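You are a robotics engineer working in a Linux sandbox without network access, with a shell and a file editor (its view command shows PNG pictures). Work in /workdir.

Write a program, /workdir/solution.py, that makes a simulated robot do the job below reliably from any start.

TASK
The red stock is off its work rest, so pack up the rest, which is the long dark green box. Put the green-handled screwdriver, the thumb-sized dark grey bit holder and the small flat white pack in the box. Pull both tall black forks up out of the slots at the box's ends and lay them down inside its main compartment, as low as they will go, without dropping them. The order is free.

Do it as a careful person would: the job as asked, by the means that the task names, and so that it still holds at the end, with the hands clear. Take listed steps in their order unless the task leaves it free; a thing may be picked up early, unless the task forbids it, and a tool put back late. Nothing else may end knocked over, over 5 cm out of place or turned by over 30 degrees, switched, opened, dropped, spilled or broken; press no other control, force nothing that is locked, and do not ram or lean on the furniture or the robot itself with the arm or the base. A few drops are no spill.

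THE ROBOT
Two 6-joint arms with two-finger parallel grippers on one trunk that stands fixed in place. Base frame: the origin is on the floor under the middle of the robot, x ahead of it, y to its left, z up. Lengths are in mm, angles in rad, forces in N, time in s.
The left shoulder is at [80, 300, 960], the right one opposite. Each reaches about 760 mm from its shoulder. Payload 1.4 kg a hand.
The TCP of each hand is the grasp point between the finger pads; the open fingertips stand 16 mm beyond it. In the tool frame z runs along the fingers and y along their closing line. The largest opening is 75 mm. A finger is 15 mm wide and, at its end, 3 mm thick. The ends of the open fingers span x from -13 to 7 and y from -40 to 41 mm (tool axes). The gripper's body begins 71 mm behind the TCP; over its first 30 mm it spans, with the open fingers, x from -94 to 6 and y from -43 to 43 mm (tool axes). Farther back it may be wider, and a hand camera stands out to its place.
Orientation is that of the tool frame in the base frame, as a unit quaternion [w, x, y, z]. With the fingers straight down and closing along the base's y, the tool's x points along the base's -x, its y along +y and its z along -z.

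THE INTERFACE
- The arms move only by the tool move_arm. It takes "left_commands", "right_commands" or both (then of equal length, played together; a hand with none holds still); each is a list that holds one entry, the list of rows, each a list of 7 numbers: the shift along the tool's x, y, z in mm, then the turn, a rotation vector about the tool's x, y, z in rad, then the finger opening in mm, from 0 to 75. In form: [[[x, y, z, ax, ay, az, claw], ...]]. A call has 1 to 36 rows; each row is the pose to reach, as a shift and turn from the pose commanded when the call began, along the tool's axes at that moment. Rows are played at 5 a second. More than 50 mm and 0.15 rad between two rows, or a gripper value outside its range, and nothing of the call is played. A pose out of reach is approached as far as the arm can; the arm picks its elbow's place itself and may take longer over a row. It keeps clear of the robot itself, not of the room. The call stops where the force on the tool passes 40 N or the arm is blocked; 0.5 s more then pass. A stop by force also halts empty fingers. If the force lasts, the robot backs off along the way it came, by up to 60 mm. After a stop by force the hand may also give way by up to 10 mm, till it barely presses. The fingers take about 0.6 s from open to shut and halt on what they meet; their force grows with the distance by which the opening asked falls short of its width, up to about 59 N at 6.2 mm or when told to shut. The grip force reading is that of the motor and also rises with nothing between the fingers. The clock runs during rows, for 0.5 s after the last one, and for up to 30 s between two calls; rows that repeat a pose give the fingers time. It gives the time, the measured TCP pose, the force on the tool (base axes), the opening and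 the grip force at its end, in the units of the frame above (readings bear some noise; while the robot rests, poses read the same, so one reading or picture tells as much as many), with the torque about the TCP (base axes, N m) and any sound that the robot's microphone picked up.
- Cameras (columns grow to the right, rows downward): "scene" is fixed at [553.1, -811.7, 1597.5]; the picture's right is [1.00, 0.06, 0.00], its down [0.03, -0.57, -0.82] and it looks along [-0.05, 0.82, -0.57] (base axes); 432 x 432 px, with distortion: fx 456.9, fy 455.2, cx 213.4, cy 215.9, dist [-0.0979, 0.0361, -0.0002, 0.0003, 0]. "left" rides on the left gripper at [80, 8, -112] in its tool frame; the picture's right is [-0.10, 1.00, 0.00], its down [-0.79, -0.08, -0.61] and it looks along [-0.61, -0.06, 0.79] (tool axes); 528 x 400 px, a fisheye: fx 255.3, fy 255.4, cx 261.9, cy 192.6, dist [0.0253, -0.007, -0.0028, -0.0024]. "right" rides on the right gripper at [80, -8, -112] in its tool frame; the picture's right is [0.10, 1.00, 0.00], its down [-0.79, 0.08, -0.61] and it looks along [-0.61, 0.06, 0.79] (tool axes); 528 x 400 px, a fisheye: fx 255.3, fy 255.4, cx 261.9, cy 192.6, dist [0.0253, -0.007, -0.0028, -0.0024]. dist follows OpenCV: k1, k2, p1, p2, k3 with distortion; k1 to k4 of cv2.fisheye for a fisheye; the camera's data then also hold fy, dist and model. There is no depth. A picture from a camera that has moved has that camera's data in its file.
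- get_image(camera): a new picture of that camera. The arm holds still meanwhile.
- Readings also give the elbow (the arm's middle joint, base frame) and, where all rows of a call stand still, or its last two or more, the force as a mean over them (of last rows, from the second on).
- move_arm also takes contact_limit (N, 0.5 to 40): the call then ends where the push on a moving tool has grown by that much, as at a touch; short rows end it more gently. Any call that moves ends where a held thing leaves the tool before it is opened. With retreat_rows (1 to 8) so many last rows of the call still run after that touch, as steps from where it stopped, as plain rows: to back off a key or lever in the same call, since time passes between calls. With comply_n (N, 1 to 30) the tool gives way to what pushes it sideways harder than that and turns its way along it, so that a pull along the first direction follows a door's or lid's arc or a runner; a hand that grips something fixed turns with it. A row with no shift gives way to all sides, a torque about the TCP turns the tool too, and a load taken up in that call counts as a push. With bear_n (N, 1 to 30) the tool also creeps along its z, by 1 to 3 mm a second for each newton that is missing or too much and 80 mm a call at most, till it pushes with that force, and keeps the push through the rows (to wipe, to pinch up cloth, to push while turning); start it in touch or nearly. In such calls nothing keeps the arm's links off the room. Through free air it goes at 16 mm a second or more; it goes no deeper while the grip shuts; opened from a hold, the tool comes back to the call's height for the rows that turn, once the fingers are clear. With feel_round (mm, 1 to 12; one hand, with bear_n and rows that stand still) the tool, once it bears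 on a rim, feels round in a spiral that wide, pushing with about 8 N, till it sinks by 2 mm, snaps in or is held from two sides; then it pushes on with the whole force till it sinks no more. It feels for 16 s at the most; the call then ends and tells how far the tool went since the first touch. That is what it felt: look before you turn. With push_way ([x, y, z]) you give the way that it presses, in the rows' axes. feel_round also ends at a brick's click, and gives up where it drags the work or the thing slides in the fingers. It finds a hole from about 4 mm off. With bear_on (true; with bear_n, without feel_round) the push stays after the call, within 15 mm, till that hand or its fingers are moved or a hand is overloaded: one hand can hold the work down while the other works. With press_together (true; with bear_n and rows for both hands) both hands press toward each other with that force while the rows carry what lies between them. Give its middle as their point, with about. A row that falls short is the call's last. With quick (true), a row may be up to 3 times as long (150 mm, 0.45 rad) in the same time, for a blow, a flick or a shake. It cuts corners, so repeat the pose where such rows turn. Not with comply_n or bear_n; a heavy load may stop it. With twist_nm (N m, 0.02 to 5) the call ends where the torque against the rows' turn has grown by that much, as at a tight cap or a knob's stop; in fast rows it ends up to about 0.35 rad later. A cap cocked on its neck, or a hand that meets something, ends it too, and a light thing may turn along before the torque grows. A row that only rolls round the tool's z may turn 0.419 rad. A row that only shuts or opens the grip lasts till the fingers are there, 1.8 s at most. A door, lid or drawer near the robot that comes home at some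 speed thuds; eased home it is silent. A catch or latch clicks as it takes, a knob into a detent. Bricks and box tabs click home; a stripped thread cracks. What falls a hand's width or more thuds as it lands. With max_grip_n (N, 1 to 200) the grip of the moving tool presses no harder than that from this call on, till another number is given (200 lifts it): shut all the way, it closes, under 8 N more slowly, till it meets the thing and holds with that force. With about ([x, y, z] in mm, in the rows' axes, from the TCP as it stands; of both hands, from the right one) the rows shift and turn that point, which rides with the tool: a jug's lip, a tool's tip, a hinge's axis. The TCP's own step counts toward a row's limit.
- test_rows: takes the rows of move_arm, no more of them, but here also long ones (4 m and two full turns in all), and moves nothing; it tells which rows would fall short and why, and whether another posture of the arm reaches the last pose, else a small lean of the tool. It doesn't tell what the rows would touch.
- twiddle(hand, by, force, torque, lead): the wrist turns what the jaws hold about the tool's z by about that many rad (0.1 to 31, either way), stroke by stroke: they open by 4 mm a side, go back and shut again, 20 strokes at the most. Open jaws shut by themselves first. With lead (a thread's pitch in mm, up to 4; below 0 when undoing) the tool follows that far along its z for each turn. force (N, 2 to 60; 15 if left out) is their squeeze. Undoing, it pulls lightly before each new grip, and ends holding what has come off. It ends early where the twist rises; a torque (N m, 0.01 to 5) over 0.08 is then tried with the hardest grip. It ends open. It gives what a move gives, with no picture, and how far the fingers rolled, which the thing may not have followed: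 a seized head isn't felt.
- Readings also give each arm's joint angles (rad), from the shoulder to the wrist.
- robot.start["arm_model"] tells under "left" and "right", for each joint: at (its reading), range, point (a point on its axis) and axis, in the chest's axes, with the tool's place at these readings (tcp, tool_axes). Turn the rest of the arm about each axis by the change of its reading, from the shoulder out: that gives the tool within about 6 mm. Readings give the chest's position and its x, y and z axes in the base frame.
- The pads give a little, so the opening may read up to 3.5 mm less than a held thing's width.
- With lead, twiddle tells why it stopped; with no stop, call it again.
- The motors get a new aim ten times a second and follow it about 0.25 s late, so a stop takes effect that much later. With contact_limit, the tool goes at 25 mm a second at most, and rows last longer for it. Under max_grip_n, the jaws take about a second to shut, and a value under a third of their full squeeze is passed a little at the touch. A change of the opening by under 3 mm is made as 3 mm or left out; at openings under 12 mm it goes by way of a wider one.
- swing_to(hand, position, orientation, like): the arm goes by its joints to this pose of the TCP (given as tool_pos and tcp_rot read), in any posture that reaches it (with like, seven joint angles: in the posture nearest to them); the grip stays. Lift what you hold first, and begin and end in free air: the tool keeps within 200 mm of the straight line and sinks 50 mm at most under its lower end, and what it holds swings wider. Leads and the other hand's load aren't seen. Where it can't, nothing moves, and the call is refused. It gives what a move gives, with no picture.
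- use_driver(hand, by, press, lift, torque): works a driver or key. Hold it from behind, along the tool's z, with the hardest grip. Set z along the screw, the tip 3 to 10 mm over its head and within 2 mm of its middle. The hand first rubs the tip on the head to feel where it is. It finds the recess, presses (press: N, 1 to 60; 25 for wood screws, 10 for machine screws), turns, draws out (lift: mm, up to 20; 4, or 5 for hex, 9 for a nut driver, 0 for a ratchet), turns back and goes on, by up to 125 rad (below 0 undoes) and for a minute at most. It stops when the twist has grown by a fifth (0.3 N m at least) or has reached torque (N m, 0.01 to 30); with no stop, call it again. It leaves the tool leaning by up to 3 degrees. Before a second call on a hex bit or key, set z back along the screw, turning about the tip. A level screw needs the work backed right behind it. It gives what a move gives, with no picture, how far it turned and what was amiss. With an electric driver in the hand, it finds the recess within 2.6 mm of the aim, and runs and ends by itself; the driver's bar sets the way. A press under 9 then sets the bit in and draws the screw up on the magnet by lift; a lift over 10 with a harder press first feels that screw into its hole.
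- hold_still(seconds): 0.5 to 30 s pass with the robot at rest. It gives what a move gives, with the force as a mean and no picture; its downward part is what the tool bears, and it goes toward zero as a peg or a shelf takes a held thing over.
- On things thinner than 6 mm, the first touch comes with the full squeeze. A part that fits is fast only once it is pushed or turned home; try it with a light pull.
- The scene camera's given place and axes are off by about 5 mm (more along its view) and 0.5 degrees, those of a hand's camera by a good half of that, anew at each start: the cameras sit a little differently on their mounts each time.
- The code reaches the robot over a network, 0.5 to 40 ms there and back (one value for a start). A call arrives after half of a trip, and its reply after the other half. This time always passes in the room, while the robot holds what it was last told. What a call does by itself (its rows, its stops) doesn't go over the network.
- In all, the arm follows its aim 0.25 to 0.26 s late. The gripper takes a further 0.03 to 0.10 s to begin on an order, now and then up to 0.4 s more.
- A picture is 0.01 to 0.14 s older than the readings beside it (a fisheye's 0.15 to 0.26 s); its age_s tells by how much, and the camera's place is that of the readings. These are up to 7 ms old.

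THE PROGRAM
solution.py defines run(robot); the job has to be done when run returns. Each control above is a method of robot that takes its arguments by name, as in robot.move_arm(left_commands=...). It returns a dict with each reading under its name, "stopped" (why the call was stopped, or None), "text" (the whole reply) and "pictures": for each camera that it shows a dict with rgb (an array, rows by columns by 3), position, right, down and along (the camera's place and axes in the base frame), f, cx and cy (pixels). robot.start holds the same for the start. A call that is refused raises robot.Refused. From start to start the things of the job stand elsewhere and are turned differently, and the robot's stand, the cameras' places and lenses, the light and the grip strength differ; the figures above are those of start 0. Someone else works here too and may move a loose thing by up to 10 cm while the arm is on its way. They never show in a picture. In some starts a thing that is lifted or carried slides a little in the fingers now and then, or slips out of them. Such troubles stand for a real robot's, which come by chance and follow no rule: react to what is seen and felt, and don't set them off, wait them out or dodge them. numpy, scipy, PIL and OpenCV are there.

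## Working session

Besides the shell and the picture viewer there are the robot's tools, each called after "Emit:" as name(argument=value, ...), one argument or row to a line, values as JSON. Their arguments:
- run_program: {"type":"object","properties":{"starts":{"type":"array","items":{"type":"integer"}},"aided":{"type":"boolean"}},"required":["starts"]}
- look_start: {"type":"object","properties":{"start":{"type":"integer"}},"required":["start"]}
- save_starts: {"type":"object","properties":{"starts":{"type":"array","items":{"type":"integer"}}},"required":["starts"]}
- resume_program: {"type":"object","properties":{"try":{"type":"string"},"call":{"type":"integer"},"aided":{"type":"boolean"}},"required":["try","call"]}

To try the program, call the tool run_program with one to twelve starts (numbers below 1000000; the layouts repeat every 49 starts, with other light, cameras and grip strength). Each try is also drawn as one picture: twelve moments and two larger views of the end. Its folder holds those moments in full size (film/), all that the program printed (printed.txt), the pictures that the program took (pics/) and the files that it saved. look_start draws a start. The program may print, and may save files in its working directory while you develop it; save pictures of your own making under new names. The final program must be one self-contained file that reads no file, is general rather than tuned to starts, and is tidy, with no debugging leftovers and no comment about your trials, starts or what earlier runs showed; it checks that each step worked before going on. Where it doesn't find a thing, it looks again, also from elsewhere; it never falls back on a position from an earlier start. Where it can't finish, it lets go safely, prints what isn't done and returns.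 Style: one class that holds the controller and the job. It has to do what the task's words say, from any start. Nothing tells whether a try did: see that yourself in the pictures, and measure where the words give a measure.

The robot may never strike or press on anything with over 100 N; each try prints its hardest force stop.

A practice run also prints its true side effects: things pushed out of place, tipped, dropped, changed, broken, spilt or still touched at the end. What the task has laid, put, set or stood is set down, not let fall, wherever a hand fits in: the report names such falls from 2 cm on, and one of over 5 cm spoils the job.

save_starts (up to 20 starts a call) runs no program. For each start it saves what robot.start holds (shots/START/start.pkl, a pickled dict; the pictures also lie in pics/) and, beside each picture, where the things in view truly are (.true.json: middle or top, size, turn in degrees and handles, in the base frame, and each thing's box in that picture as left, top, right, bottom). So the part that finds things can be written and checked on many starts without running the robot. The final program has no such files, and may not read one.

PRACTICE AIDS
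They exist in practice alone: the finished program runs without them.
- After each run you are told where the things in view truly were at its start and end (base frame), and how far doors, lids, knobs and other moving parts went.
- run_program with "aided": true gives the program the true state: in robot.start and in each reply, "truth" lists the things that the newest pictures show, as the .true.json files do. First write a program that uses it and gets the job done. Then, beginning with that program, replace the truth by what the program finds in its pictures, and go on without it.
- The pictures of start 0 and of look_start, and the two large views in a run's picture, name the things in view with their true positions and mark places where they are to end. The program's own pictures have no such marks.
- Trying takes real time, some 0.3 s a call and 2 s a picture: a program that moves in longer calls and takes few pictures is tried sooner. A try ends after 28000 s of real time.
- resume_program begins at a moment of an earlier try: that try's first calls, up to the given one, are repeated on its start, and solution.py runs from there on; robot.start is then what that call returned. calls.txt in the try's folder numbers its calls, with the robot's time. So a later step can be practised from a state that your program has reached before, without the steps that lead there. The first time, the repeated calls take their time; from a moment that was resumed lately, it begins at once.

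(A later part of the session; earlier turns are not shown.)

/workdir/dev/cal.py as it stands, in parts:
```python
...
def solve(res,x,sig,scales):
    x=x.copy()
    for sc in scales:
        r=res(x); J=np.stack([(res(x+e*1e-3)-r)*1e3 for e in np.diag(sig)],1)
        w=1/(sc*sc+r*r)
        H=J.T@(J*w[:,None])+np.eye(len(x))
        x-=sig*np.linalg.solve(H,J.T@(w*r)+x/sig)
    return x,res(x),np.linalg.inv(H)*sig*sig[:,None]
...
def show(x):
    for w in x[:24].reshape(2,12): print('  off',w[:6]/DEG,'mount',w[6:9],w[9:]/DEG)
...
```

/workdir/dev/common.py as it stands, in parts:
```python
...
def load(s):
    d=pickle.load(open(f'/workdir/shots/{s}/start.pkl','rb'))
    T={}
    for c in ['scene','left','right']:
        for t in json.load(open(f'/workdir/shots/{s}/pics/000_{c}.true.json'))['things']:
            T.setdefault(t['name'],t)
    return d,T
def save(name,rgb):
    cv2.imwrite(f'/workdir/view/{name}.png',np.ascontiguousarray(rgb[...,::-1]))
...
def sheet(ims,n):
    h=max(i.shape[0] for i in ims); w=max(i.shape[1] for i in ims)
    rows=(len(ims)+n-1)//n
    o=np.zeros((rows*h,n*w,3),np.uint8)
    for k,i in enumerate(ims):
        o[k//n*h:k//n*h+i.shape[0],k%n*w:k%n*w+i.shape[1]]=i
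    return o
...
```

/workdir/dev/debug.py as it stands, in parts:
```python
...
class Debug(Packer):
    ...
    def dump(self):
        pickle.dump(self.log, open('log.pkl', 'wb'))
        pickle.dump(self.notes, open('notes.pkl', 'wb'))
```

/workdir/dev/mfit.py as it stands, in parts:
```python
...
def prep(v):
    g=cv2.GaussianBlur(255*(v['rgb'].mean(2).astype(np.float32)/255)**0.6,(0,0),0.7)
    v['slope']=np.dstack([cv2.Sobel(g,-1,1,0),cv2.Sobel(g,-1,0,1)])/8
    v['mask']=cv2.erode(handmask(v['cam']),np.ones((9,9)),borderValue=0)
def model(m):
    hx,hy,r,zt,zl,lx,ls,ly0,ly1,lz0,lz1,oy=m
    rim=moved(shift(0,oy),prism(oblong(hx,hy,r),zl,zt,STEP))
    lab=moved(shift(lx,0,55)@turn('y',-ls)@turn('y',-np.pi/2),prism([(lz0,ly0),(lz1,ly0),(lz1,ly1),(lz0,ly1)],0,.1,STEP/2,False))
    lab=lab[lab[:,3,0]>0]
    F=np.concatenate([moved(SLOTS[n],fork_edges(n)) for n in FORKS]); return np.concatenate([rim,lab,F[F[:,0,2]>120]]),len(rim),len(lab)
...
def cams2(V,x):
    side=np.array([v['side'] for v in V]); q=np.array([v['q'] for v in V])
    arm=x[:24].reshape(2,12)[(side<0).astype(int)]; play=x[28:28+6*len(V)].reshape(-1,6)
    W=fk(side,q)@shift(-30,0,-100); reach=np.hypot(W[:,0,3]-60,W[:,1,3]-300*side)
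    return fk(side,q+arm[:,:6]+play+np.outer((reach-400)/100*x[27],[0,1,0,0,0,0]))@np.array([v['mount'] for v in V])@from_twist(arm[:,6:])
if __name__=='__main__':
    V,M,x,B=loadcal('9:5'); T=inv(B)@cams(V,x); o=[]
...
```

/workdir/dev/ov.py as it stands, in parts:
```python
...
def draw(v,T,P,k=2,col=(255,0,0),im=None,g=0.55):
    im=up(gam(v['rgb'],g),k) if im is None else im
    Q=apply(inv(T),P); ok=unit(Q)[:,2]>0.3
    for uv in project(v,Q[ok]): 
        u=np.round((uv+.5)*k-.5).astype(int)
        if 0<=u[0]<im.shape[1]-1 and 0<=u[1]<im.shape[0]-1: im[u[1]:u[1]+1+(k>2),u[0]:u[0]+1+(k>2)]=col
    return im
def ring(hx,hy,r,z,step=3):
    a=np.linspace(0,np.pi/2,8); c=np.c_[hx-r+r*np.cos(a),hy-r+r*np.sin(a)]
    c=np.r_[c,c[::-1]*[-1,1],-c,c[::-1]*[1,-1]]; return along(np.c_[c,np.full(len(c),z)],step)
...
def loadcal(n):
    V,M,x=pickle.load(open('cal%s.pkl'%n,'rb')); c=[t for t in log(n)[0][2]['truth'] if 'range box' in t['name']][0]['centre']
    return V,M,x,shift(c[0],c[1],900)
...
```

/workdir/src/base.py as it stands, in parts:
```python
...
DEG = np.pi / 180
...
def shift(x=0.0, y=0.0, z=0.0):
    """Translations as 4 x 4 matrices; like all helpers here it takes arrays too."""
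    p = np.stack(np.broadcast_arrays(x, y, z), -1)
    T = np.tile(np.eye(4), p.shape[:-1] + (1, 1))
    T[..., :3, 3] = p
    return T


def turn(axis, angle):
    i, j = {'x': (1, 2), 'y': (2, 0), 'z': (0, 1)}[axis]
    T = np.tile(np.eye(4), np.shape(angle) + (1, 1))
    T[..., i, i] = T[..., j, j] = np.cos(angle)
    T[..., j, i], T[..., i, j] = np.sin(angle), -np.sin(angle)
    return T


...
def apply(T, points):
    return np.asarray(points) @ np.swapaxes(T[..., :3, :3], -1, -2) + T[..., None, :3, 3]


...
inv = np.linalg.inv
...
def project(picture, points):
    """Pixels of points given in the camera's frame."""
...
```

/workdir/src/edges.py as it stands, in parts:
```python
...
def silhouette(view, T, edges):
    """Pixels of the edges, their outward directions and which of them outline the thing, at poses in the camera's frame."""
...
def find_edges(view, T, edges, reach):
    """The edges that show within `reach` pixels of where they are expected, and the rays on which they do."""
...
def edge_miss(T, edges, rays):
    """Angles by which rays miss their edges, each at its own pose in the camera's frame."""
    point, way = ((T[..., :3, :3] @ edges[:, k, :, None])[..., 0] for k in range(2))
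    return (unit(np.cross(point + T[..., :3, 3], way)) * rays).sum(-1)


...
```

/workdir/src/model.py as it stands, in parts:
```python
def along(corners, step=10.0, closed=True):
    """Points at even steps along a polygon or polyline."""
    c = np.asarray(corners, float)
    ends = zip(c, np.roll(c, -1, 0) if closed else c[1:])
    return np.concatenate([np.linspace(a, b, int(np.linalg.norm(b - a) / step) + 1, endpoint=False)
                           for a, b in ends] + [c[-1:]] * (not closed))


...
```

View /workdir/view/a.png

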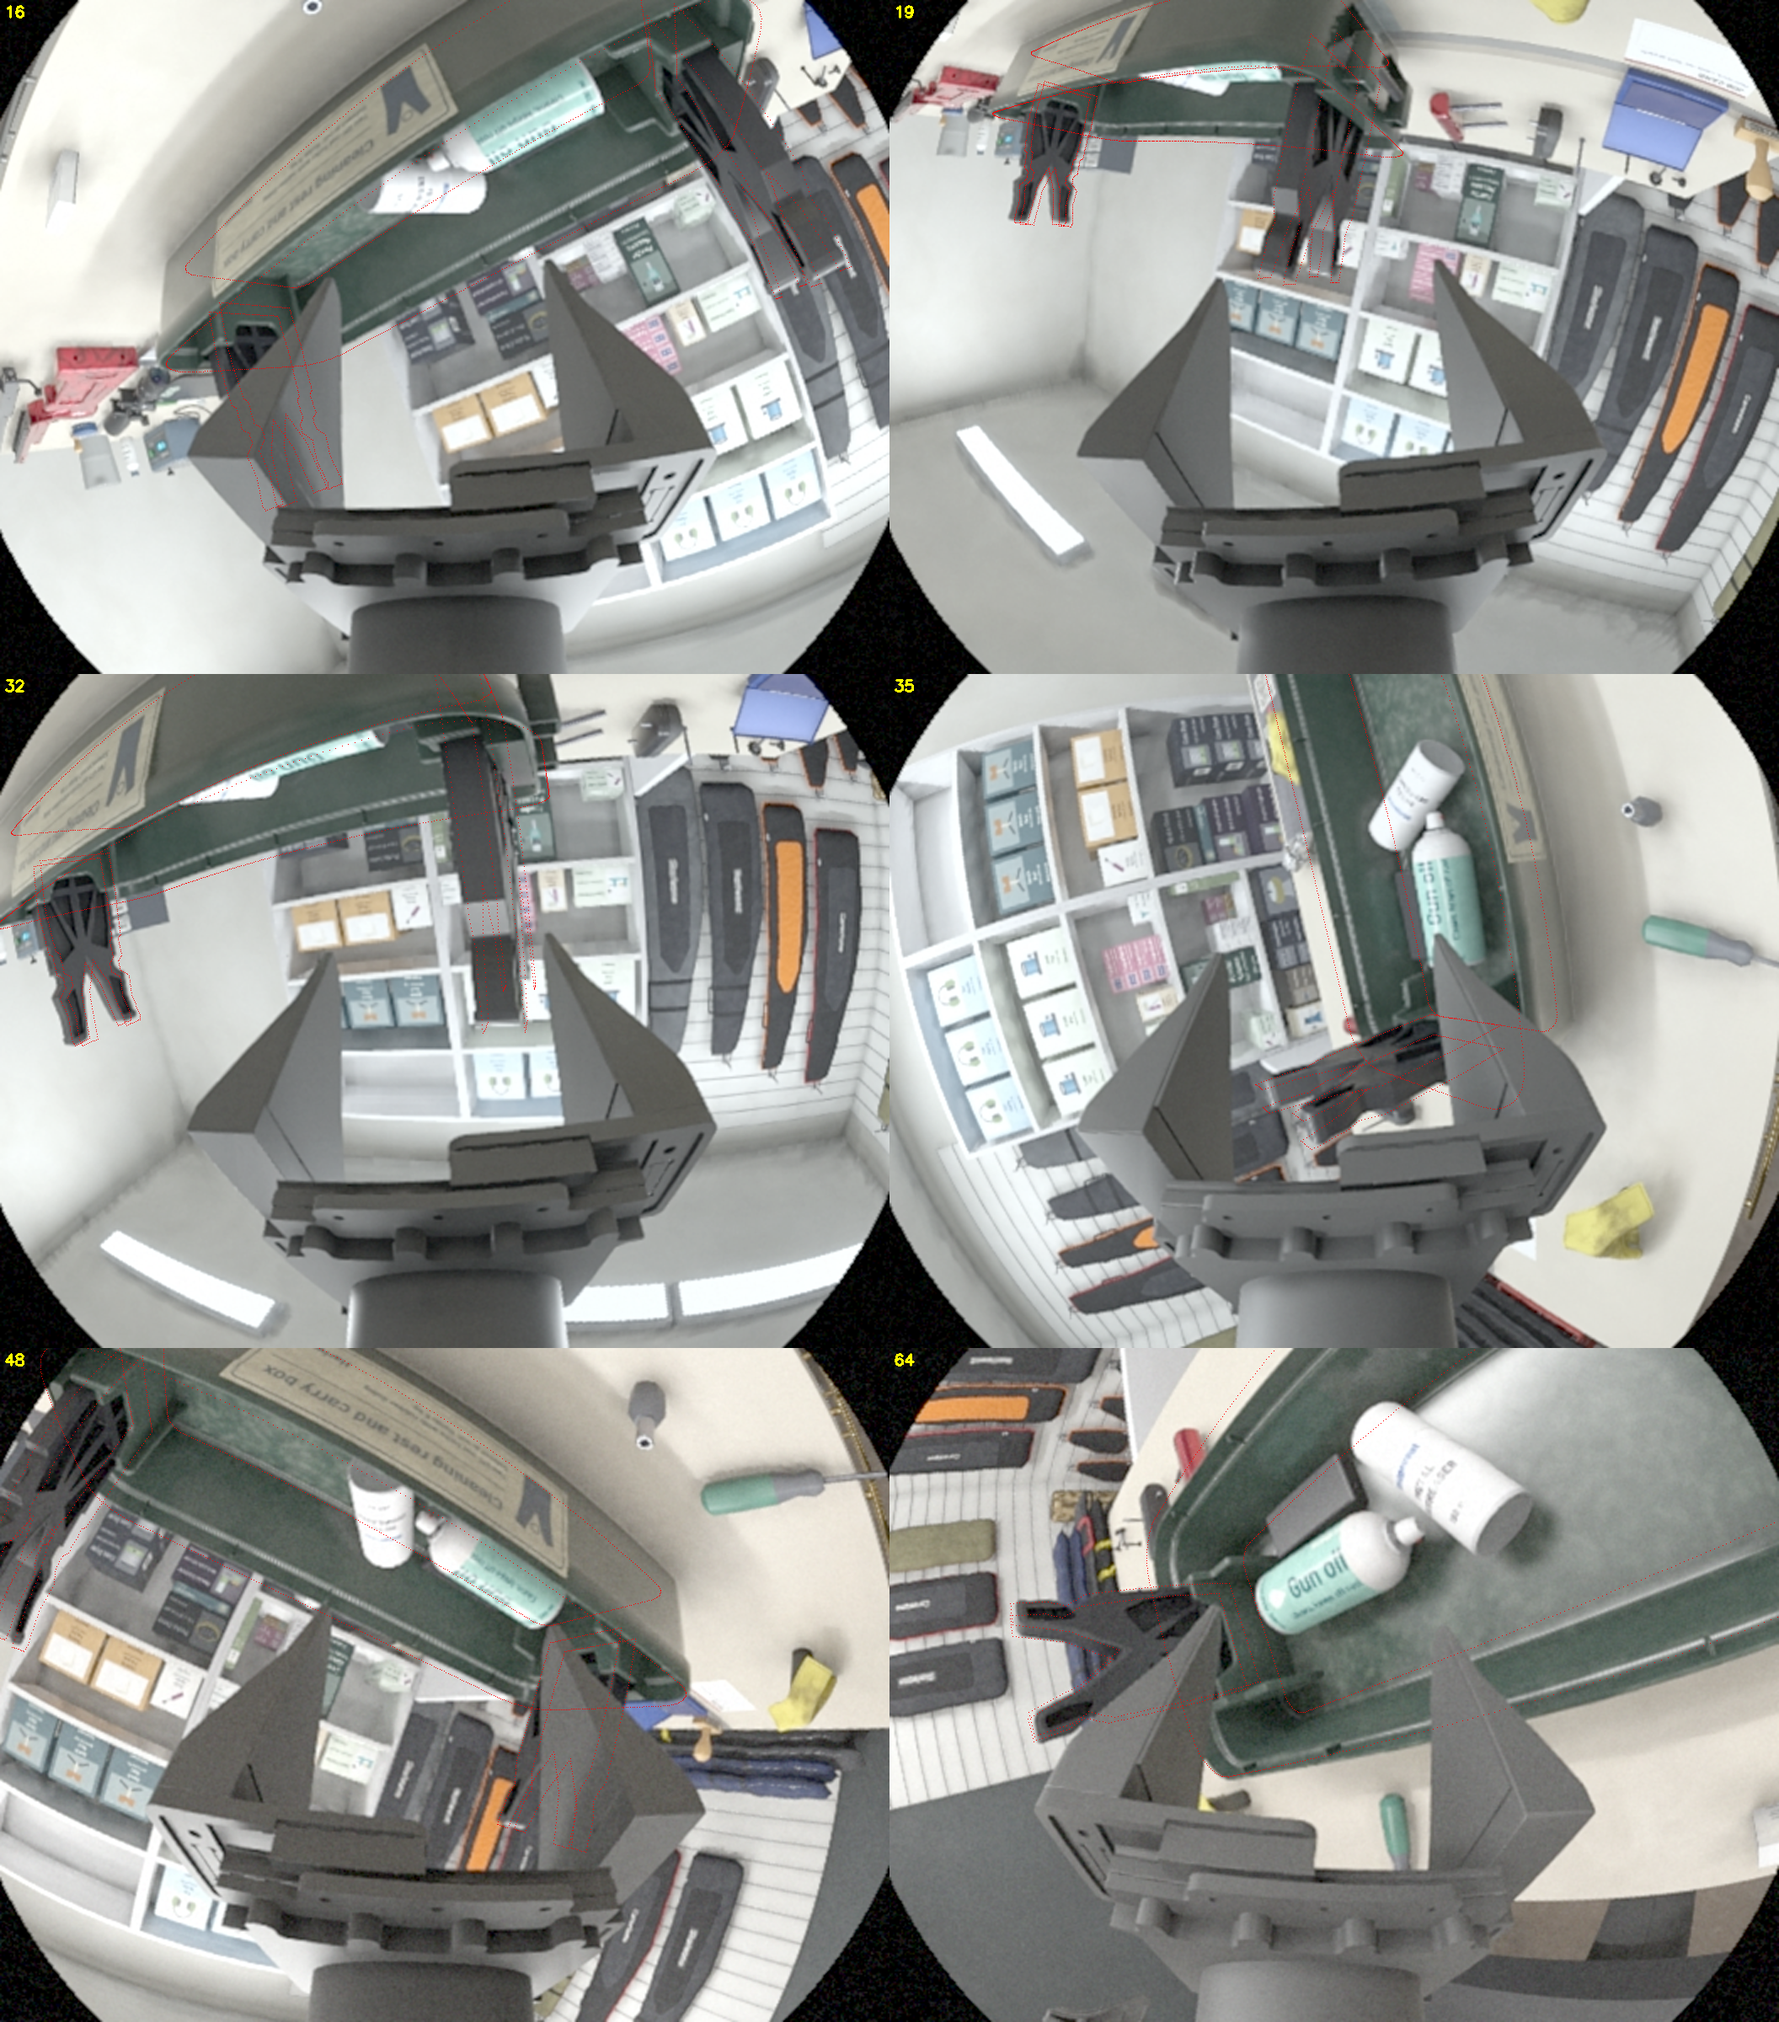

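```bash
cd /workdir/dev && cat > mfit2.py <<'EOF'
from mfit import *
M0=np.array([133,292,50,115,98,-124.5,.245,-136,98,-33,40,0.]); MS=np.array([3,3,8,3,5,3,.03,5,5,5,8,3.])
def boxpose(B,x): return B@shift(x[24],x[25])@turn('z',x[26])
def fit(runs,free_box=False,m=M0,free_m=True):
    D=[loadcal(n) for n in runs]
    X=[];S=[]
    for V,M,x,B in D:
        for v in V: prep(v)
        X.append(np.r_[x[:24],0,0,0,0,x[24:]]); S.append(np.r_[ARM,ARM,np.array([20,20,.05])*(1 if free_box else 1e-4),.3*DEG,np.tile(PLAY,len(V))])
    m=m.copy()
    for reach in (8,5,3,2,2):
        H=0;g=0; parts=[]
        for k,(V,M,_,B) in enumerate(D):
            x=X[k]; E,nr,nl=model(m); T=inv(cams2(V,x))@boxpose(B,x); vi=[];ei=[];R=[]
            E5=np.concatenate([E,np.tile(np.arange(len(E))[:,None,None],(1,1,3))],1)
            for i,v in enumerate(V):
                e,r=find_edges(v,T[i],E5,reach); vi+=[i]*len(e); ei+=list(e[:,4,0].astype(int)); R.append(r)
            vi,ei,R=np.array(vi),np.array(ei),np.concatenate(R); i,j=M[:,0].astype(int),M[:,1].astype(int)
            # model derivative by keeping the sample counts: perturb tiny
            def res(z):
                xx,mm=z[:-12],m+z[-12:]
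                C=cams2(V,xx); EE=model(mm)[0] if z[-12:].any() else E
                return np.r_[epi(C[i],C[j],M[:,2:5],M[:,5:])*255,edge_miss((inv(C)@boxpose(B,xx))[vi],EE[ei],R)*255*.5]
            z=np.r_[x,np.zeros(12)]; sp=np.r_[S[k],MS*(1 if free_m else 1e-4)]
            r=res(z); J=np.stack([(res(z+e*1e-5)-r)*1e5 for e in np.diag(sp)],1); W=J.T/(r*r+(reach/4)**2)
            parts.append((W@J,W@r,sp))
            re=r[len(M):]*2
            if reach==2: print(k,len(M),len(ei),'epi %.2f'%np.median(abs(r[:len(M)])),'rim %.2f label %.2f fork %.2f'%tuple(np.median(abs(re[s])) for s in (ei<nr,(ei>=nr)&(ei<nr+nl),ei>=nr+nl)))
        n=[len(x) for x in X]; N=sum(n)+12; H=np.eye(N); g=np.r_[np.concatenate([x/s for x,s in zip(X,S)]),(m-M0)/MS*free_m]; o=0
        for (h,gg,sp),nn in zip(parts,n):
            idx=np.r_[o:o+nn,N-12:N]; H[np.ix_(idx,idx)]+=h; g[idx]+=gg; o+=nn
        d=np.linalg.solve(H,g); o=0
        for k,nn in enumerate(n): X[k]=X[k]-d[o:o+nn]*S[k]; o+=nn
        m-=d[-12:]*MS*free_m; print(np.round(m,3).tolist())
    for x in X: show(x); print('box',x[24:26],x[26]/DEG,'sag %.2f'%(x[27]/DEG),'play rms',np.round(x[28:].reshape(-1,6).std(0)/DEG,2).tolist())
    return D,X,m
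if __name__=='__main__':
    D,X,m=fit(['9:5','9:14','9:11']); pickle.dump((X,m),open('mfit.pkl','wb'))
    fit(['9:5','9:14','9:11'],True,m,False)
EOF
time python3 mfit2.py
```

```text
[133.595, 292.906, 51.265, 113.798, 103.264, -122.999, 0.221, -137.136, 96.69, -34.087, 37.302, 0.444]
[133.979, 293.021, 53.621, 113.095, 105.347, -122.663, 0.237, -136.715, 95.478, -33.048, 30.711, 0.637]
[134.161, 293.258, 54.054, 112.348, 105.794, -122.569, 0.243, -136.577, 94.942, -32.822, 29.378, 0.639]
0 9621 1541 epi 0.15 rim 0.48 label 0.41 fork 0.46
1 8579 1185 epi 0.19 rim 0.49 label 0.23 fork 0.49
2 8989 1293 epi 0.17 rim 0.43 label 0.36 fork 0.53
[134.283, 293.173, 53.455, 111.665, 105.776, -122.538, 0.242, -136.603, 94.941, -32.768, 29.31, 0.605]
0 9621 1616 epi 0.15 rim 0.43 label 0.34 fork 0.46
1 8579 1226 epi 0.18 rim 0.50 label 0.22 fork 0.48
2 8989 1292 epi 0.16 rim 0.44 label 0.36 fork 0.49
[134.285, 293.009, 52.636, 111.002, 105.78, -122.49, 0.245, -136.592, 94.958, -32.89, 28.884, 0.442]
  off [ 0.1  0.2  0.6  0.4 -0.3 -1.7] mount [ 0.1  0.9 -4.1] [-0.5  0.3  0.2]
  off [-1.4  0.8 -0.2  2.4 -2.7 -0.3] mount [1.7 0.3 3.3] [-0.1 -0.1 -0.1]
box [-0.  0.] -3.634531244238768e-06 sag 0.25 play rms [0.14, 0.06, 0.09, 0.09, 0.16, 0.15]
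  off [ 0.7  0.5  0.5  0.4  0.4 -7. ] mount [ 1.8 -0.4 -2.3] [-0.3  0.   0. ]
  off [-0.8  1.3 -1.3  4.3  0.3 -1.1] mount [ 0.9 -1.2  7.1] [-0.3  0.1  0. ]
box [-0. -0.] -6.254260637707343e-06 sag 0.11 play rms [0.12, 0.1, 0.1, 0.1, 0.14, 0.12]
  off [-0.   0.5  0.2  1.   0.7 -1.6] mount [ 2.3 -1.  -3.4] [-0.1  0.2  0.1]
  off [ 0.7  0.7  0.2 -0.2  1.6 -2.5] mount [0.4 2.9 2. ] [-0.3  0.2  0.1]
box [-0.  0.] 8.23273368474214e-07 sag 0.08 play rms [0.14, 0.07, 0.09, 0.1, 0.11, 0.1]
[134.285, 293.009, 52.636, 111.002, 105.78, -122.49, 0.245, -136.592, 94.958, -32.89, 28.884, 0.442]
[134.285, 293.009, 52.636, 111.002, 105.78, -122.49, 0.245, -136.592, 94.958, -32.89, 28.884, 0.442]
[134.285, 293.009, 52.636, 111.002, 105.78, -122.49, 0.245, -136.592, 94.958, -32.89, 28.884, 0.442]
0 9621 1662 epi 0.16 rim 0.42 label 0.32 fork 0.47
1 8579 1409 epi 0.18 rim 0.47 label 0.21 fork 0.43
2 8989 1335 epi 0.16 rim 0.46 label 0.38 fork 0.54
[134.285, 293.009, 52.636, 111.002, 105.78, -122.49, 0.245, -136.592, 94.958, -32.89, 28.884, 0.442]
0 9621 1730 epi 0.15 rim 0.37 label 0.24 fork 0.46
1 8579 1553 epi 0.18 rim 0.42 label 0.20 fork 0.42
2 8989 1380 epi 0.16 rim 0.40 label 0.30 fork 0.49
[134.285, 293.009, 52.636, 111.002, 105.78, -122.49, 0.245, -136.592, 94.958, -32.89, 28.884, 0.442]
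  off [ 0.5  0.3  0.4  0.5 -0.4 -1.8] mount [-0.   0.8 -4.2] [-0.5  0.3  0.2]
  off [-1.6 -0.   0.8  2.4 -2.5 -0.1] mount [1.6 0.5 2.3] [-0.2 -0.  -0.1]
box [-2.5 -4.2] -0.5805853808205176 sag 0.26 play rms [0.14, 0.07, 0.08, 0.09, 0.18, 0.12]
  off [ 1.2  0.2  0.3  0.8  0.4 -7.1] mount [ 1.6 -1.  -2.6] [-0.3  0.   0. ]
  off [-0.8  0.4  0.2  3.7  0.6 -0.8] mount [0.8 0.5 4.7] [-0.3  0.1  0. ]
box [-2.7 -4.7] -0.7763287301487871 sag 0.16 play rms [0.13, 0.09, 0.07, 0.11, 0.17, 0.08]
  off [-0.2 -0.2  1.2  0.7  0.9 -1.5] mount [ 2.3  0.5 -6.2] [-0.2  0.2  0.1]
  off [ 1.1  0.5 -0.1  0.3  1.5 -2.6] mount [0.4 1.8 2.7] [-0.3  0.2  0.1]
box [-1.2  5.9] 0.5332354825148645 sag 0.11 play rms [0.13, 0.07, 0.05, 0.1, 0.14, 0.08]
real	0m32.181s
user	0m33.688s
sys	0m1.207s
```

```bash
cd /workdir/dev && cat > t6.py <<'EOF'
from mfit2 import *
X,m=pickle.load(open('mfit.pkl','rb'))
V,M,x,B=loadcal('9:5'); T=inv(B)@cams2(V,X[0]); E,nr,nl=model(m); o=[]
for i in (3,13,8,16):
    v=V[i]; prep(v); im=up(gam(v['rgb'],.55),3); px,out,seen=silhouette(v,inv(T[i]),E)
    for u in ((px[seen]+.5)*3-.5): cv2.circle(im,tuple(np.round(u).astype(int)),1,(255,0,0),-1)
    o.append(im[:800])
save('a',sheet(o[:2],1)); save('b',sheet(o[2:],1))
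EOF
python3 t6.py
```

```text
(no output)
```

View /workdir/view/a.png

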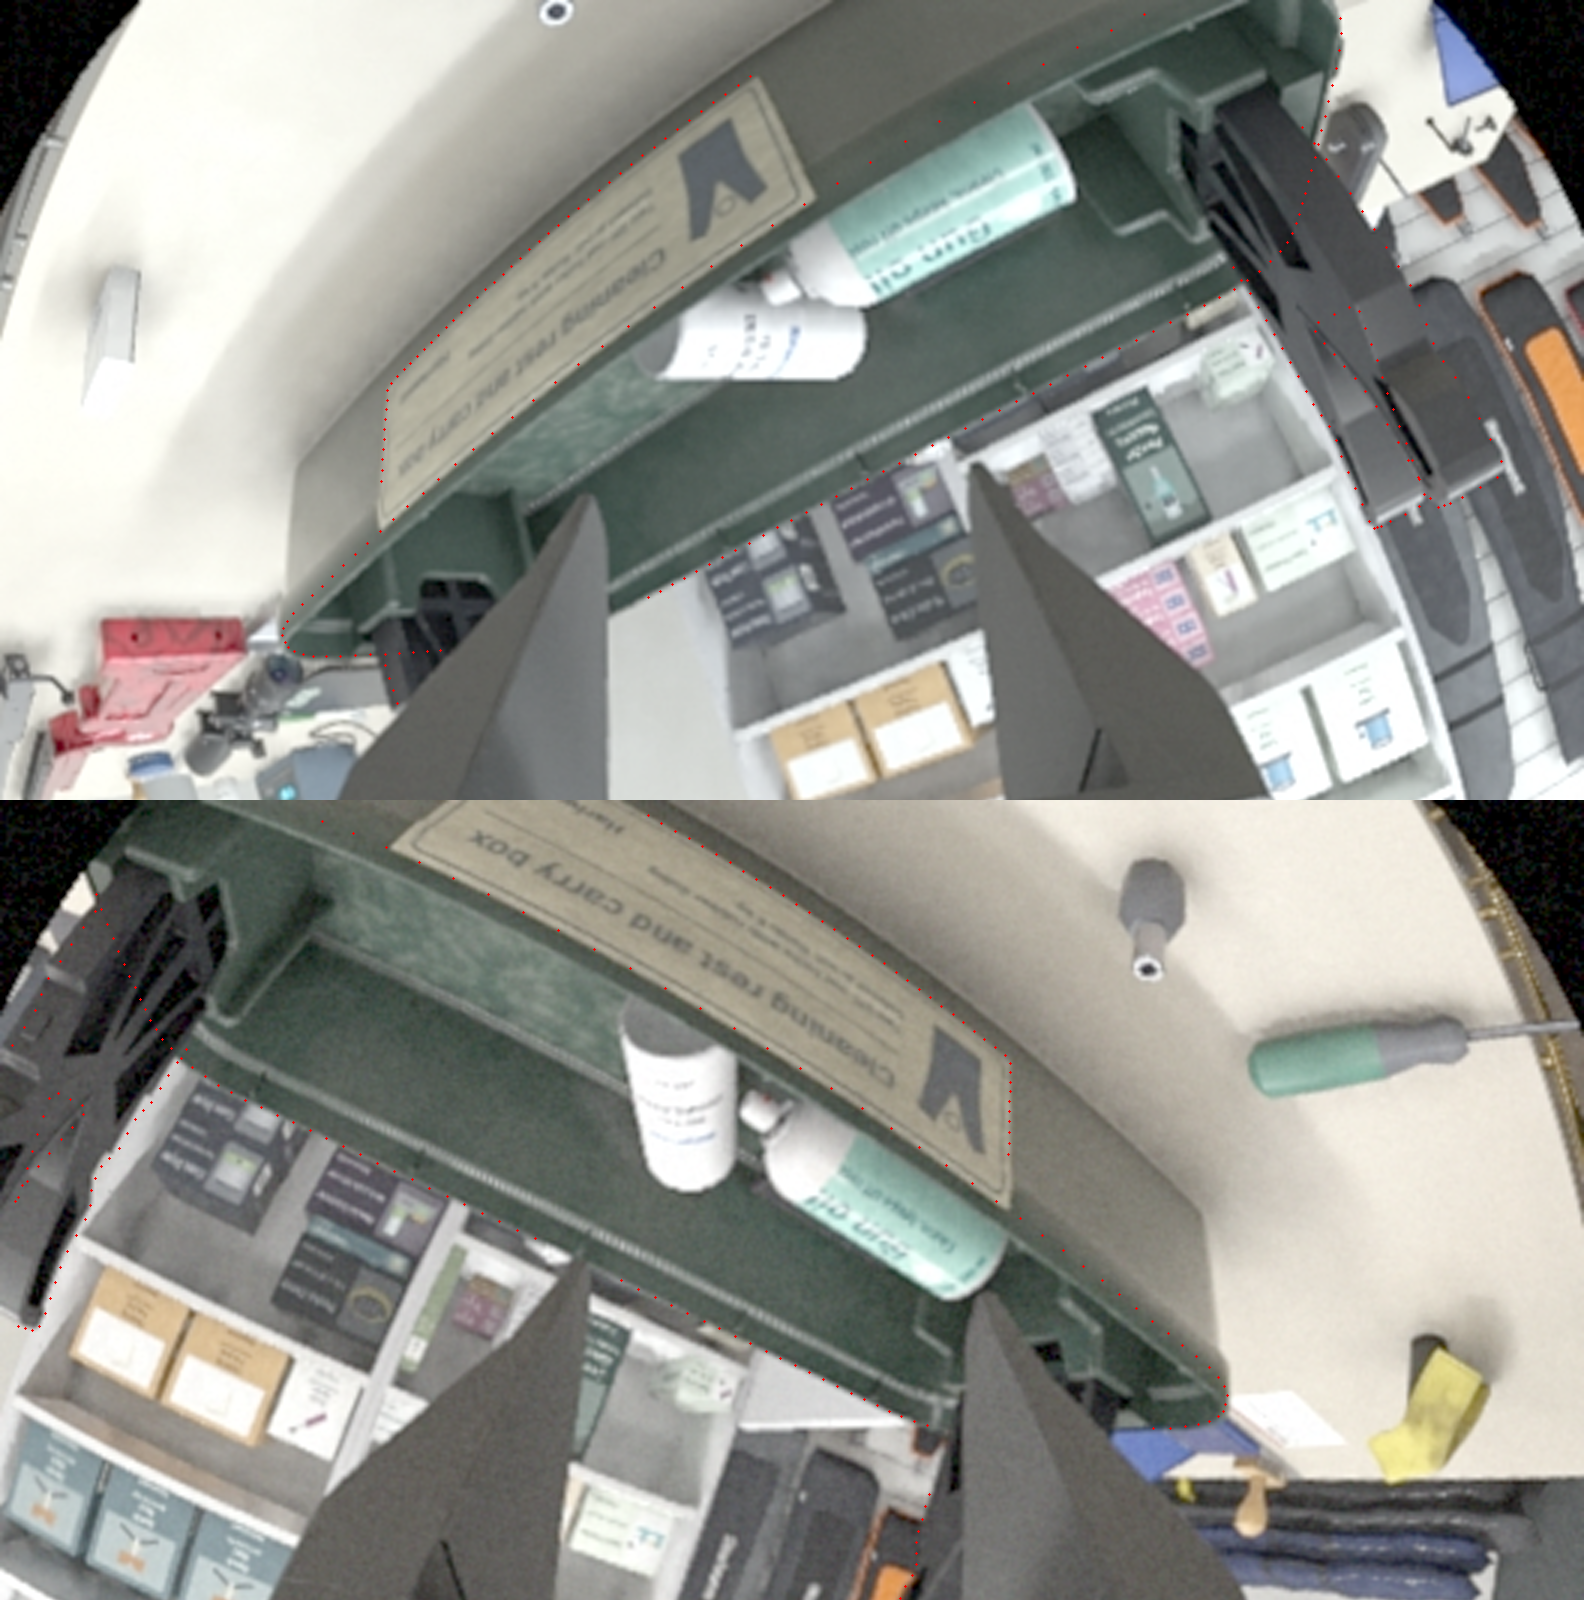

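```bash
cd /workdir/dev && cat > t7.py <<'EOF'
from mfit2 import *
X,m=pickle.load(open('mfit.pkl','rb')); o=[]
for k,n in enumerate(['9:5','9:14','9:11']):
    V,M,x,B=loadcal(n); T=inv(B)@cams2(V,X[k])
    print([(i,v['cam'][0],T[i][:3,3].round().tolist()) for i,v in enumerate(V) if T[i][2,3]>200])
    for i in ([7,18],[8,18],[7,17])[k]:
        v=V[i]; c=cv2.GaussianBlur(v['rgb'].astype(np.float32),(0,0),1.2)+8
        g=np.log(c[...,1]**2/c[...,0]/c[...,2])/2; gr=np.log(c[...,1]/c[...,0])
        o+= [gam(v['rgb']),cv2.applyColorMap(np.clip((gr+.1)*600,0,255).astype(np.uint8),cv2.COLORMAP_TURBO)[...,::-1]]
save('a',sheet(o,4))
EOF
python3 t7.py
```

```text
[(0, 'l', [-399.0, 330.0, 232.0]), (1, 'l', [-352.0, 187.0, 278.0]), (2, 'l', [-287.0, 339.0, 293.0]), (3, 'l', [-326.0, 128.0, 252.0]), (4, 'l', [-358.0, 446.0, 219.0]), (5, 'l', [-197.0, 63.0, 275.0]), (6, 'l', [-200.0, -18.0, 286.0]), (7, 'l', [-99.0, 97.0, 306.0]), (9, 'l', [-328.0, 103.0, 357.0]), (10, 'r', [-397.0, -243.0, 230.0]), (11, 'r', [-345.0, -111.0, 280.0]), (12, 'r', [-287.0, -260.0, 280.0]), (13, 'r', [-322.0, -50.0, 249.0]), (14, 'r', [-358.0, -358.0, 223.0]), (15, 'r', [-184.0, -55.0, 273.0]), (16, 'r', [-114.0, -198.0, 273.0]), (17, 'r', [-188.0, 28.0, 282.0]), (18, 'r', [-106.0, -106.0, 292.0]), (20, 'r', [-311.0, -87.0, 355.0])]
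[(0, 'l', [-443.0, 189.0, 229.0]), (1, 'l', [-409.0, 41.0, 266.0]), (2, 'l', [-323.0, 181.0, 297.0]), (3, 'l', [-369.0, -13.0, 257.0]), (4, 'l', [-399.0, 306.0, 216.0]), (5, 'l', [-191.0, 25.0, 261.0]), (6, 'l', [-122.0, 175.0, 293.0]), (7, 'l', [-198.0, -58.0, 265.0]), (8, 'l', [-124.0, 79.0, 319.0]), (10, 'l', [-314.0, 54.0, 339.0]), (11, 'r', [-446.0, -397.0, 230.0]), (12, 'r', [-393.0, -263.0, 271.0]), (13, 'r', [-336.0, -409.0, 286.0]), (14, 'r', [-370.0, -203.0, 250.0]), (15, 'r', [-408.0, -509.0, 222.0]), (16, 'r', [-196.0, -78.0, 260.0]), (17, 'r', [-107.0, -205.0, 261.0]), (18, 'r', [-209.0, 7.0, 270.0]), (19, 'r', [-107.0, -105.0, 273.0]), (21, 'r', [-311.0, -116.0, 350.0])]
[(0, 'l', [-450.0, 381.0, 231.0]), (1, 'l', [-403.0, 235.0, 276.0]), (2, 'l', [-335.0, 388.0, 293.0]), (3, 'l', [-374.0, 182.0, 251.0]), (4, 'l', [-414.0, 496.0, 217.0]), (5, 'l', [-204.0, 67.0, 265.0]), (6, 'l', [-106.0, 201.0, 276.0]), (7, 'l', [-218.0, -19.0, 270.0]), (8, 'l', [-113.0, 105.0, 304.0]), (10, 'l', [-327.0, 105.0, 355.0]), (11, 'r', [-440.0, -197.0, 227.0]), (12, 'r', [-394.0, -58.0, 270.0]), (13, 'r', [-333.0, -199.0, 293.0]), (14, 'r', [-372.0, 8.0, 254.0]), (15, 'r', [-398.0, -316.0, 223.0]), (16, 'r', [-182.0, -27.0, 269.0]), (17, 'r', [-129.0, -177.0, 288.0]), (18, 'r', [-189.0, 52.0, 275.0]), (19, 'r', [-127.0, -85.0, 307.0]), (21, 'r', [-304.0, -63.0, 347.0])]
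```

View /workdir/view/a.png

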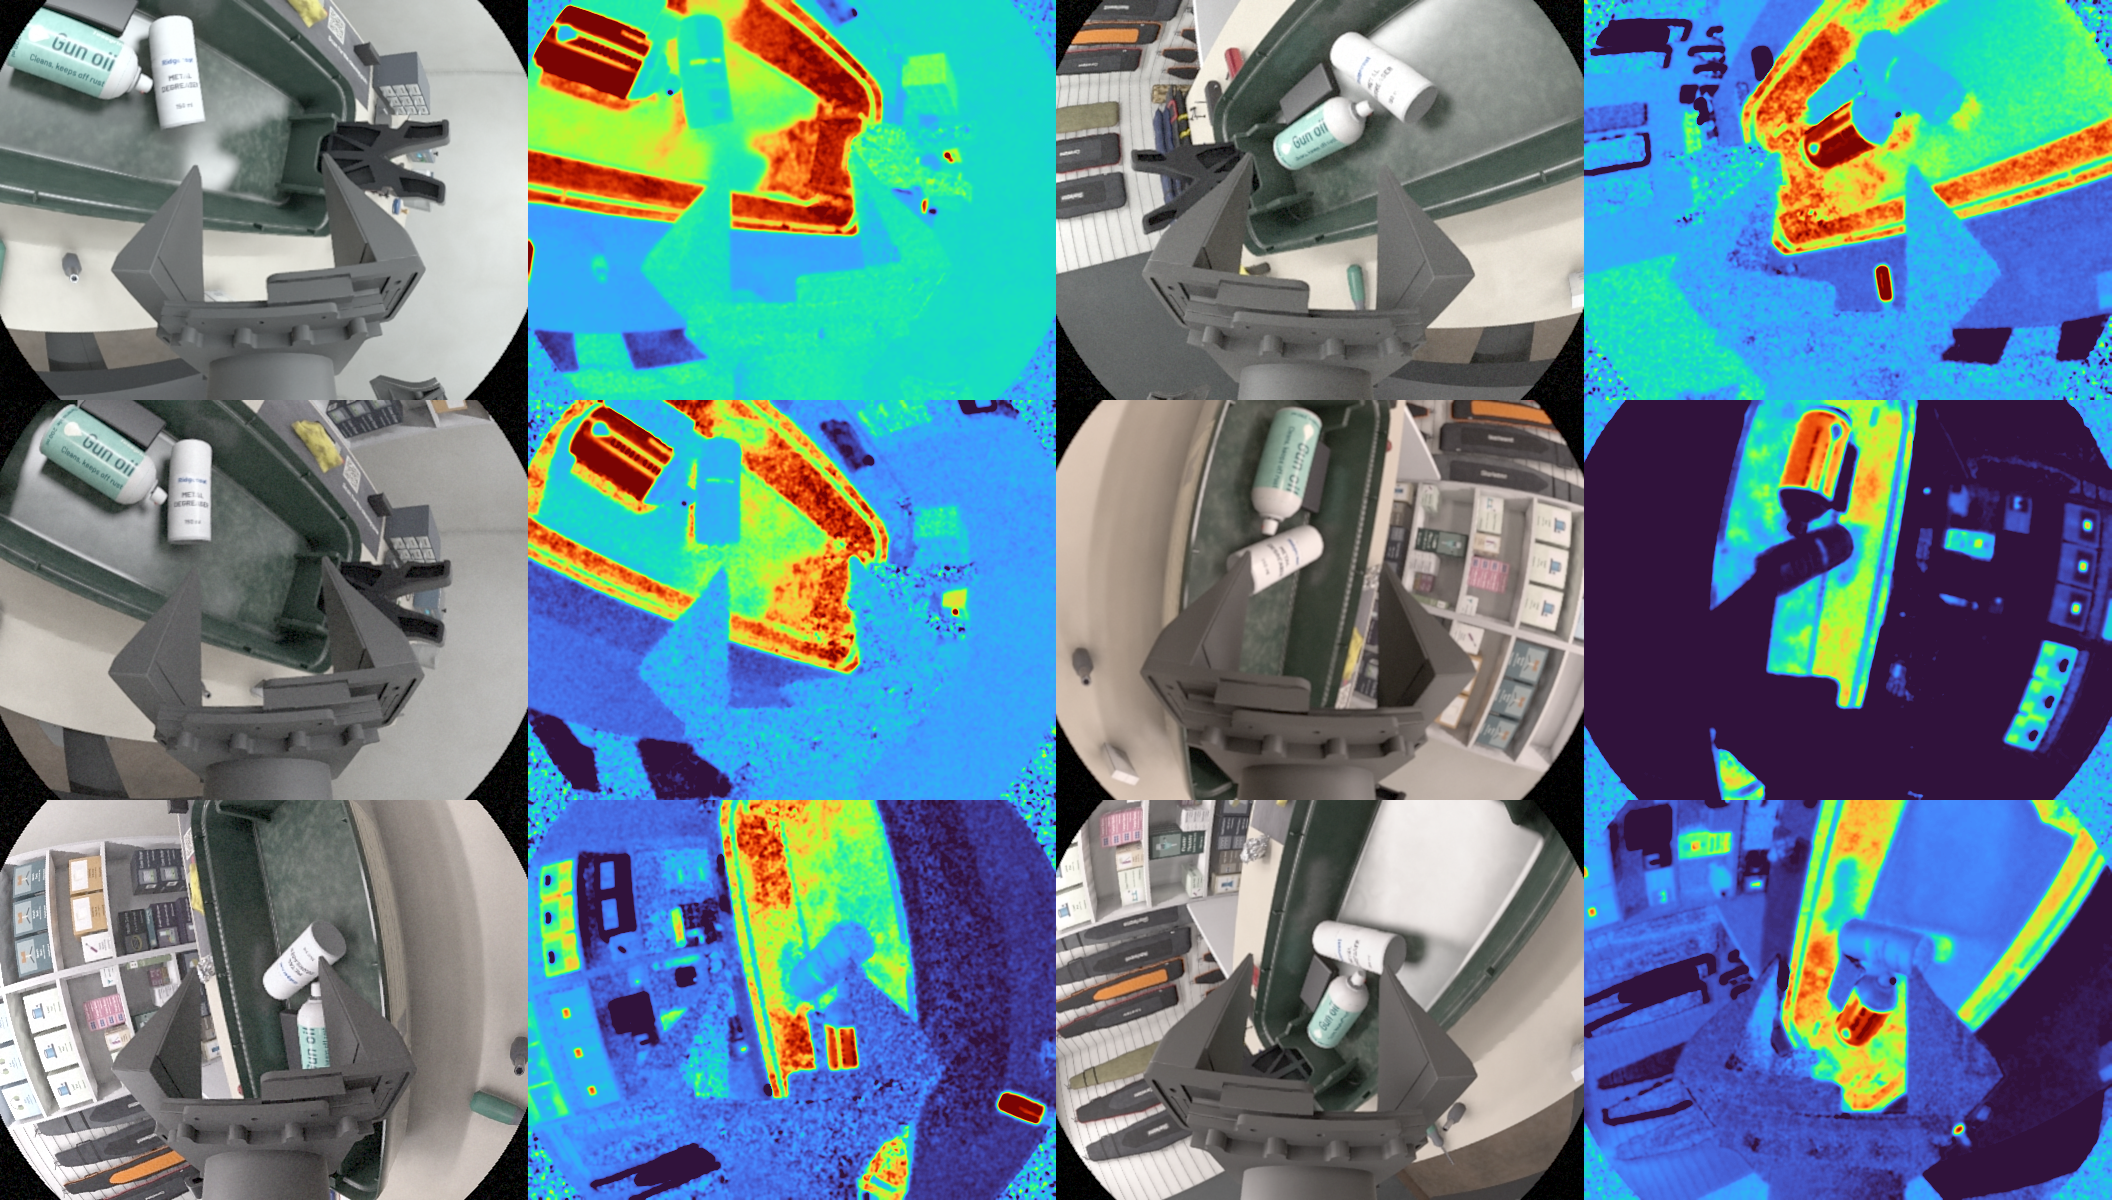

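```bash
cd /workdir/dev && cat > t8.py <<'EOF'
from mfit2 import *
X,m=pickle.load(open('mfit.pkl','rb')); o=[]
def seg(a,b): return along([a,b],3,False)
P=[ring(98,258,22,12)]
for s in (-1,1):
    for x in (57,66): P+=[seg((s*x-2,-224,12),(s*x-2,-224,103)),seg((s*x-2,-224,103),(s*x-2,-238,103)),seg((s*x-2,-224,12),(s*x-2,-238,12))]
P+=[seg((-59,-238,12),(55,-238,12)),seg((-59,-238,103),(55,-238,103))]
P=np.concatenate(P)
for k,n,i in [(0,'9:5',7),(1,'9:14',8),(2,'9:11',17),(0,'9:5',13),(2,'9:11',7),(0,'9:5',6)]:
    V,M,x,B=loadcal(n); T=inv(B)@cams2(V,X[k]); v=V[i]
    im=draw(v,T[i],P,6,g=.45); c=((project(v,apply(inv(T[i]),[[0,-235,55]]))[0]+.5)*6).astype(int)
    im=cv2.copyMakeBorder(im,400,400,400,400,0); o.append(im[c[1]+50:c[1]+750,c[0]+50:c[0]+750])
save('a',sheet(o,3))
EOF
python3 t8.py
```

```text
(no output)
```

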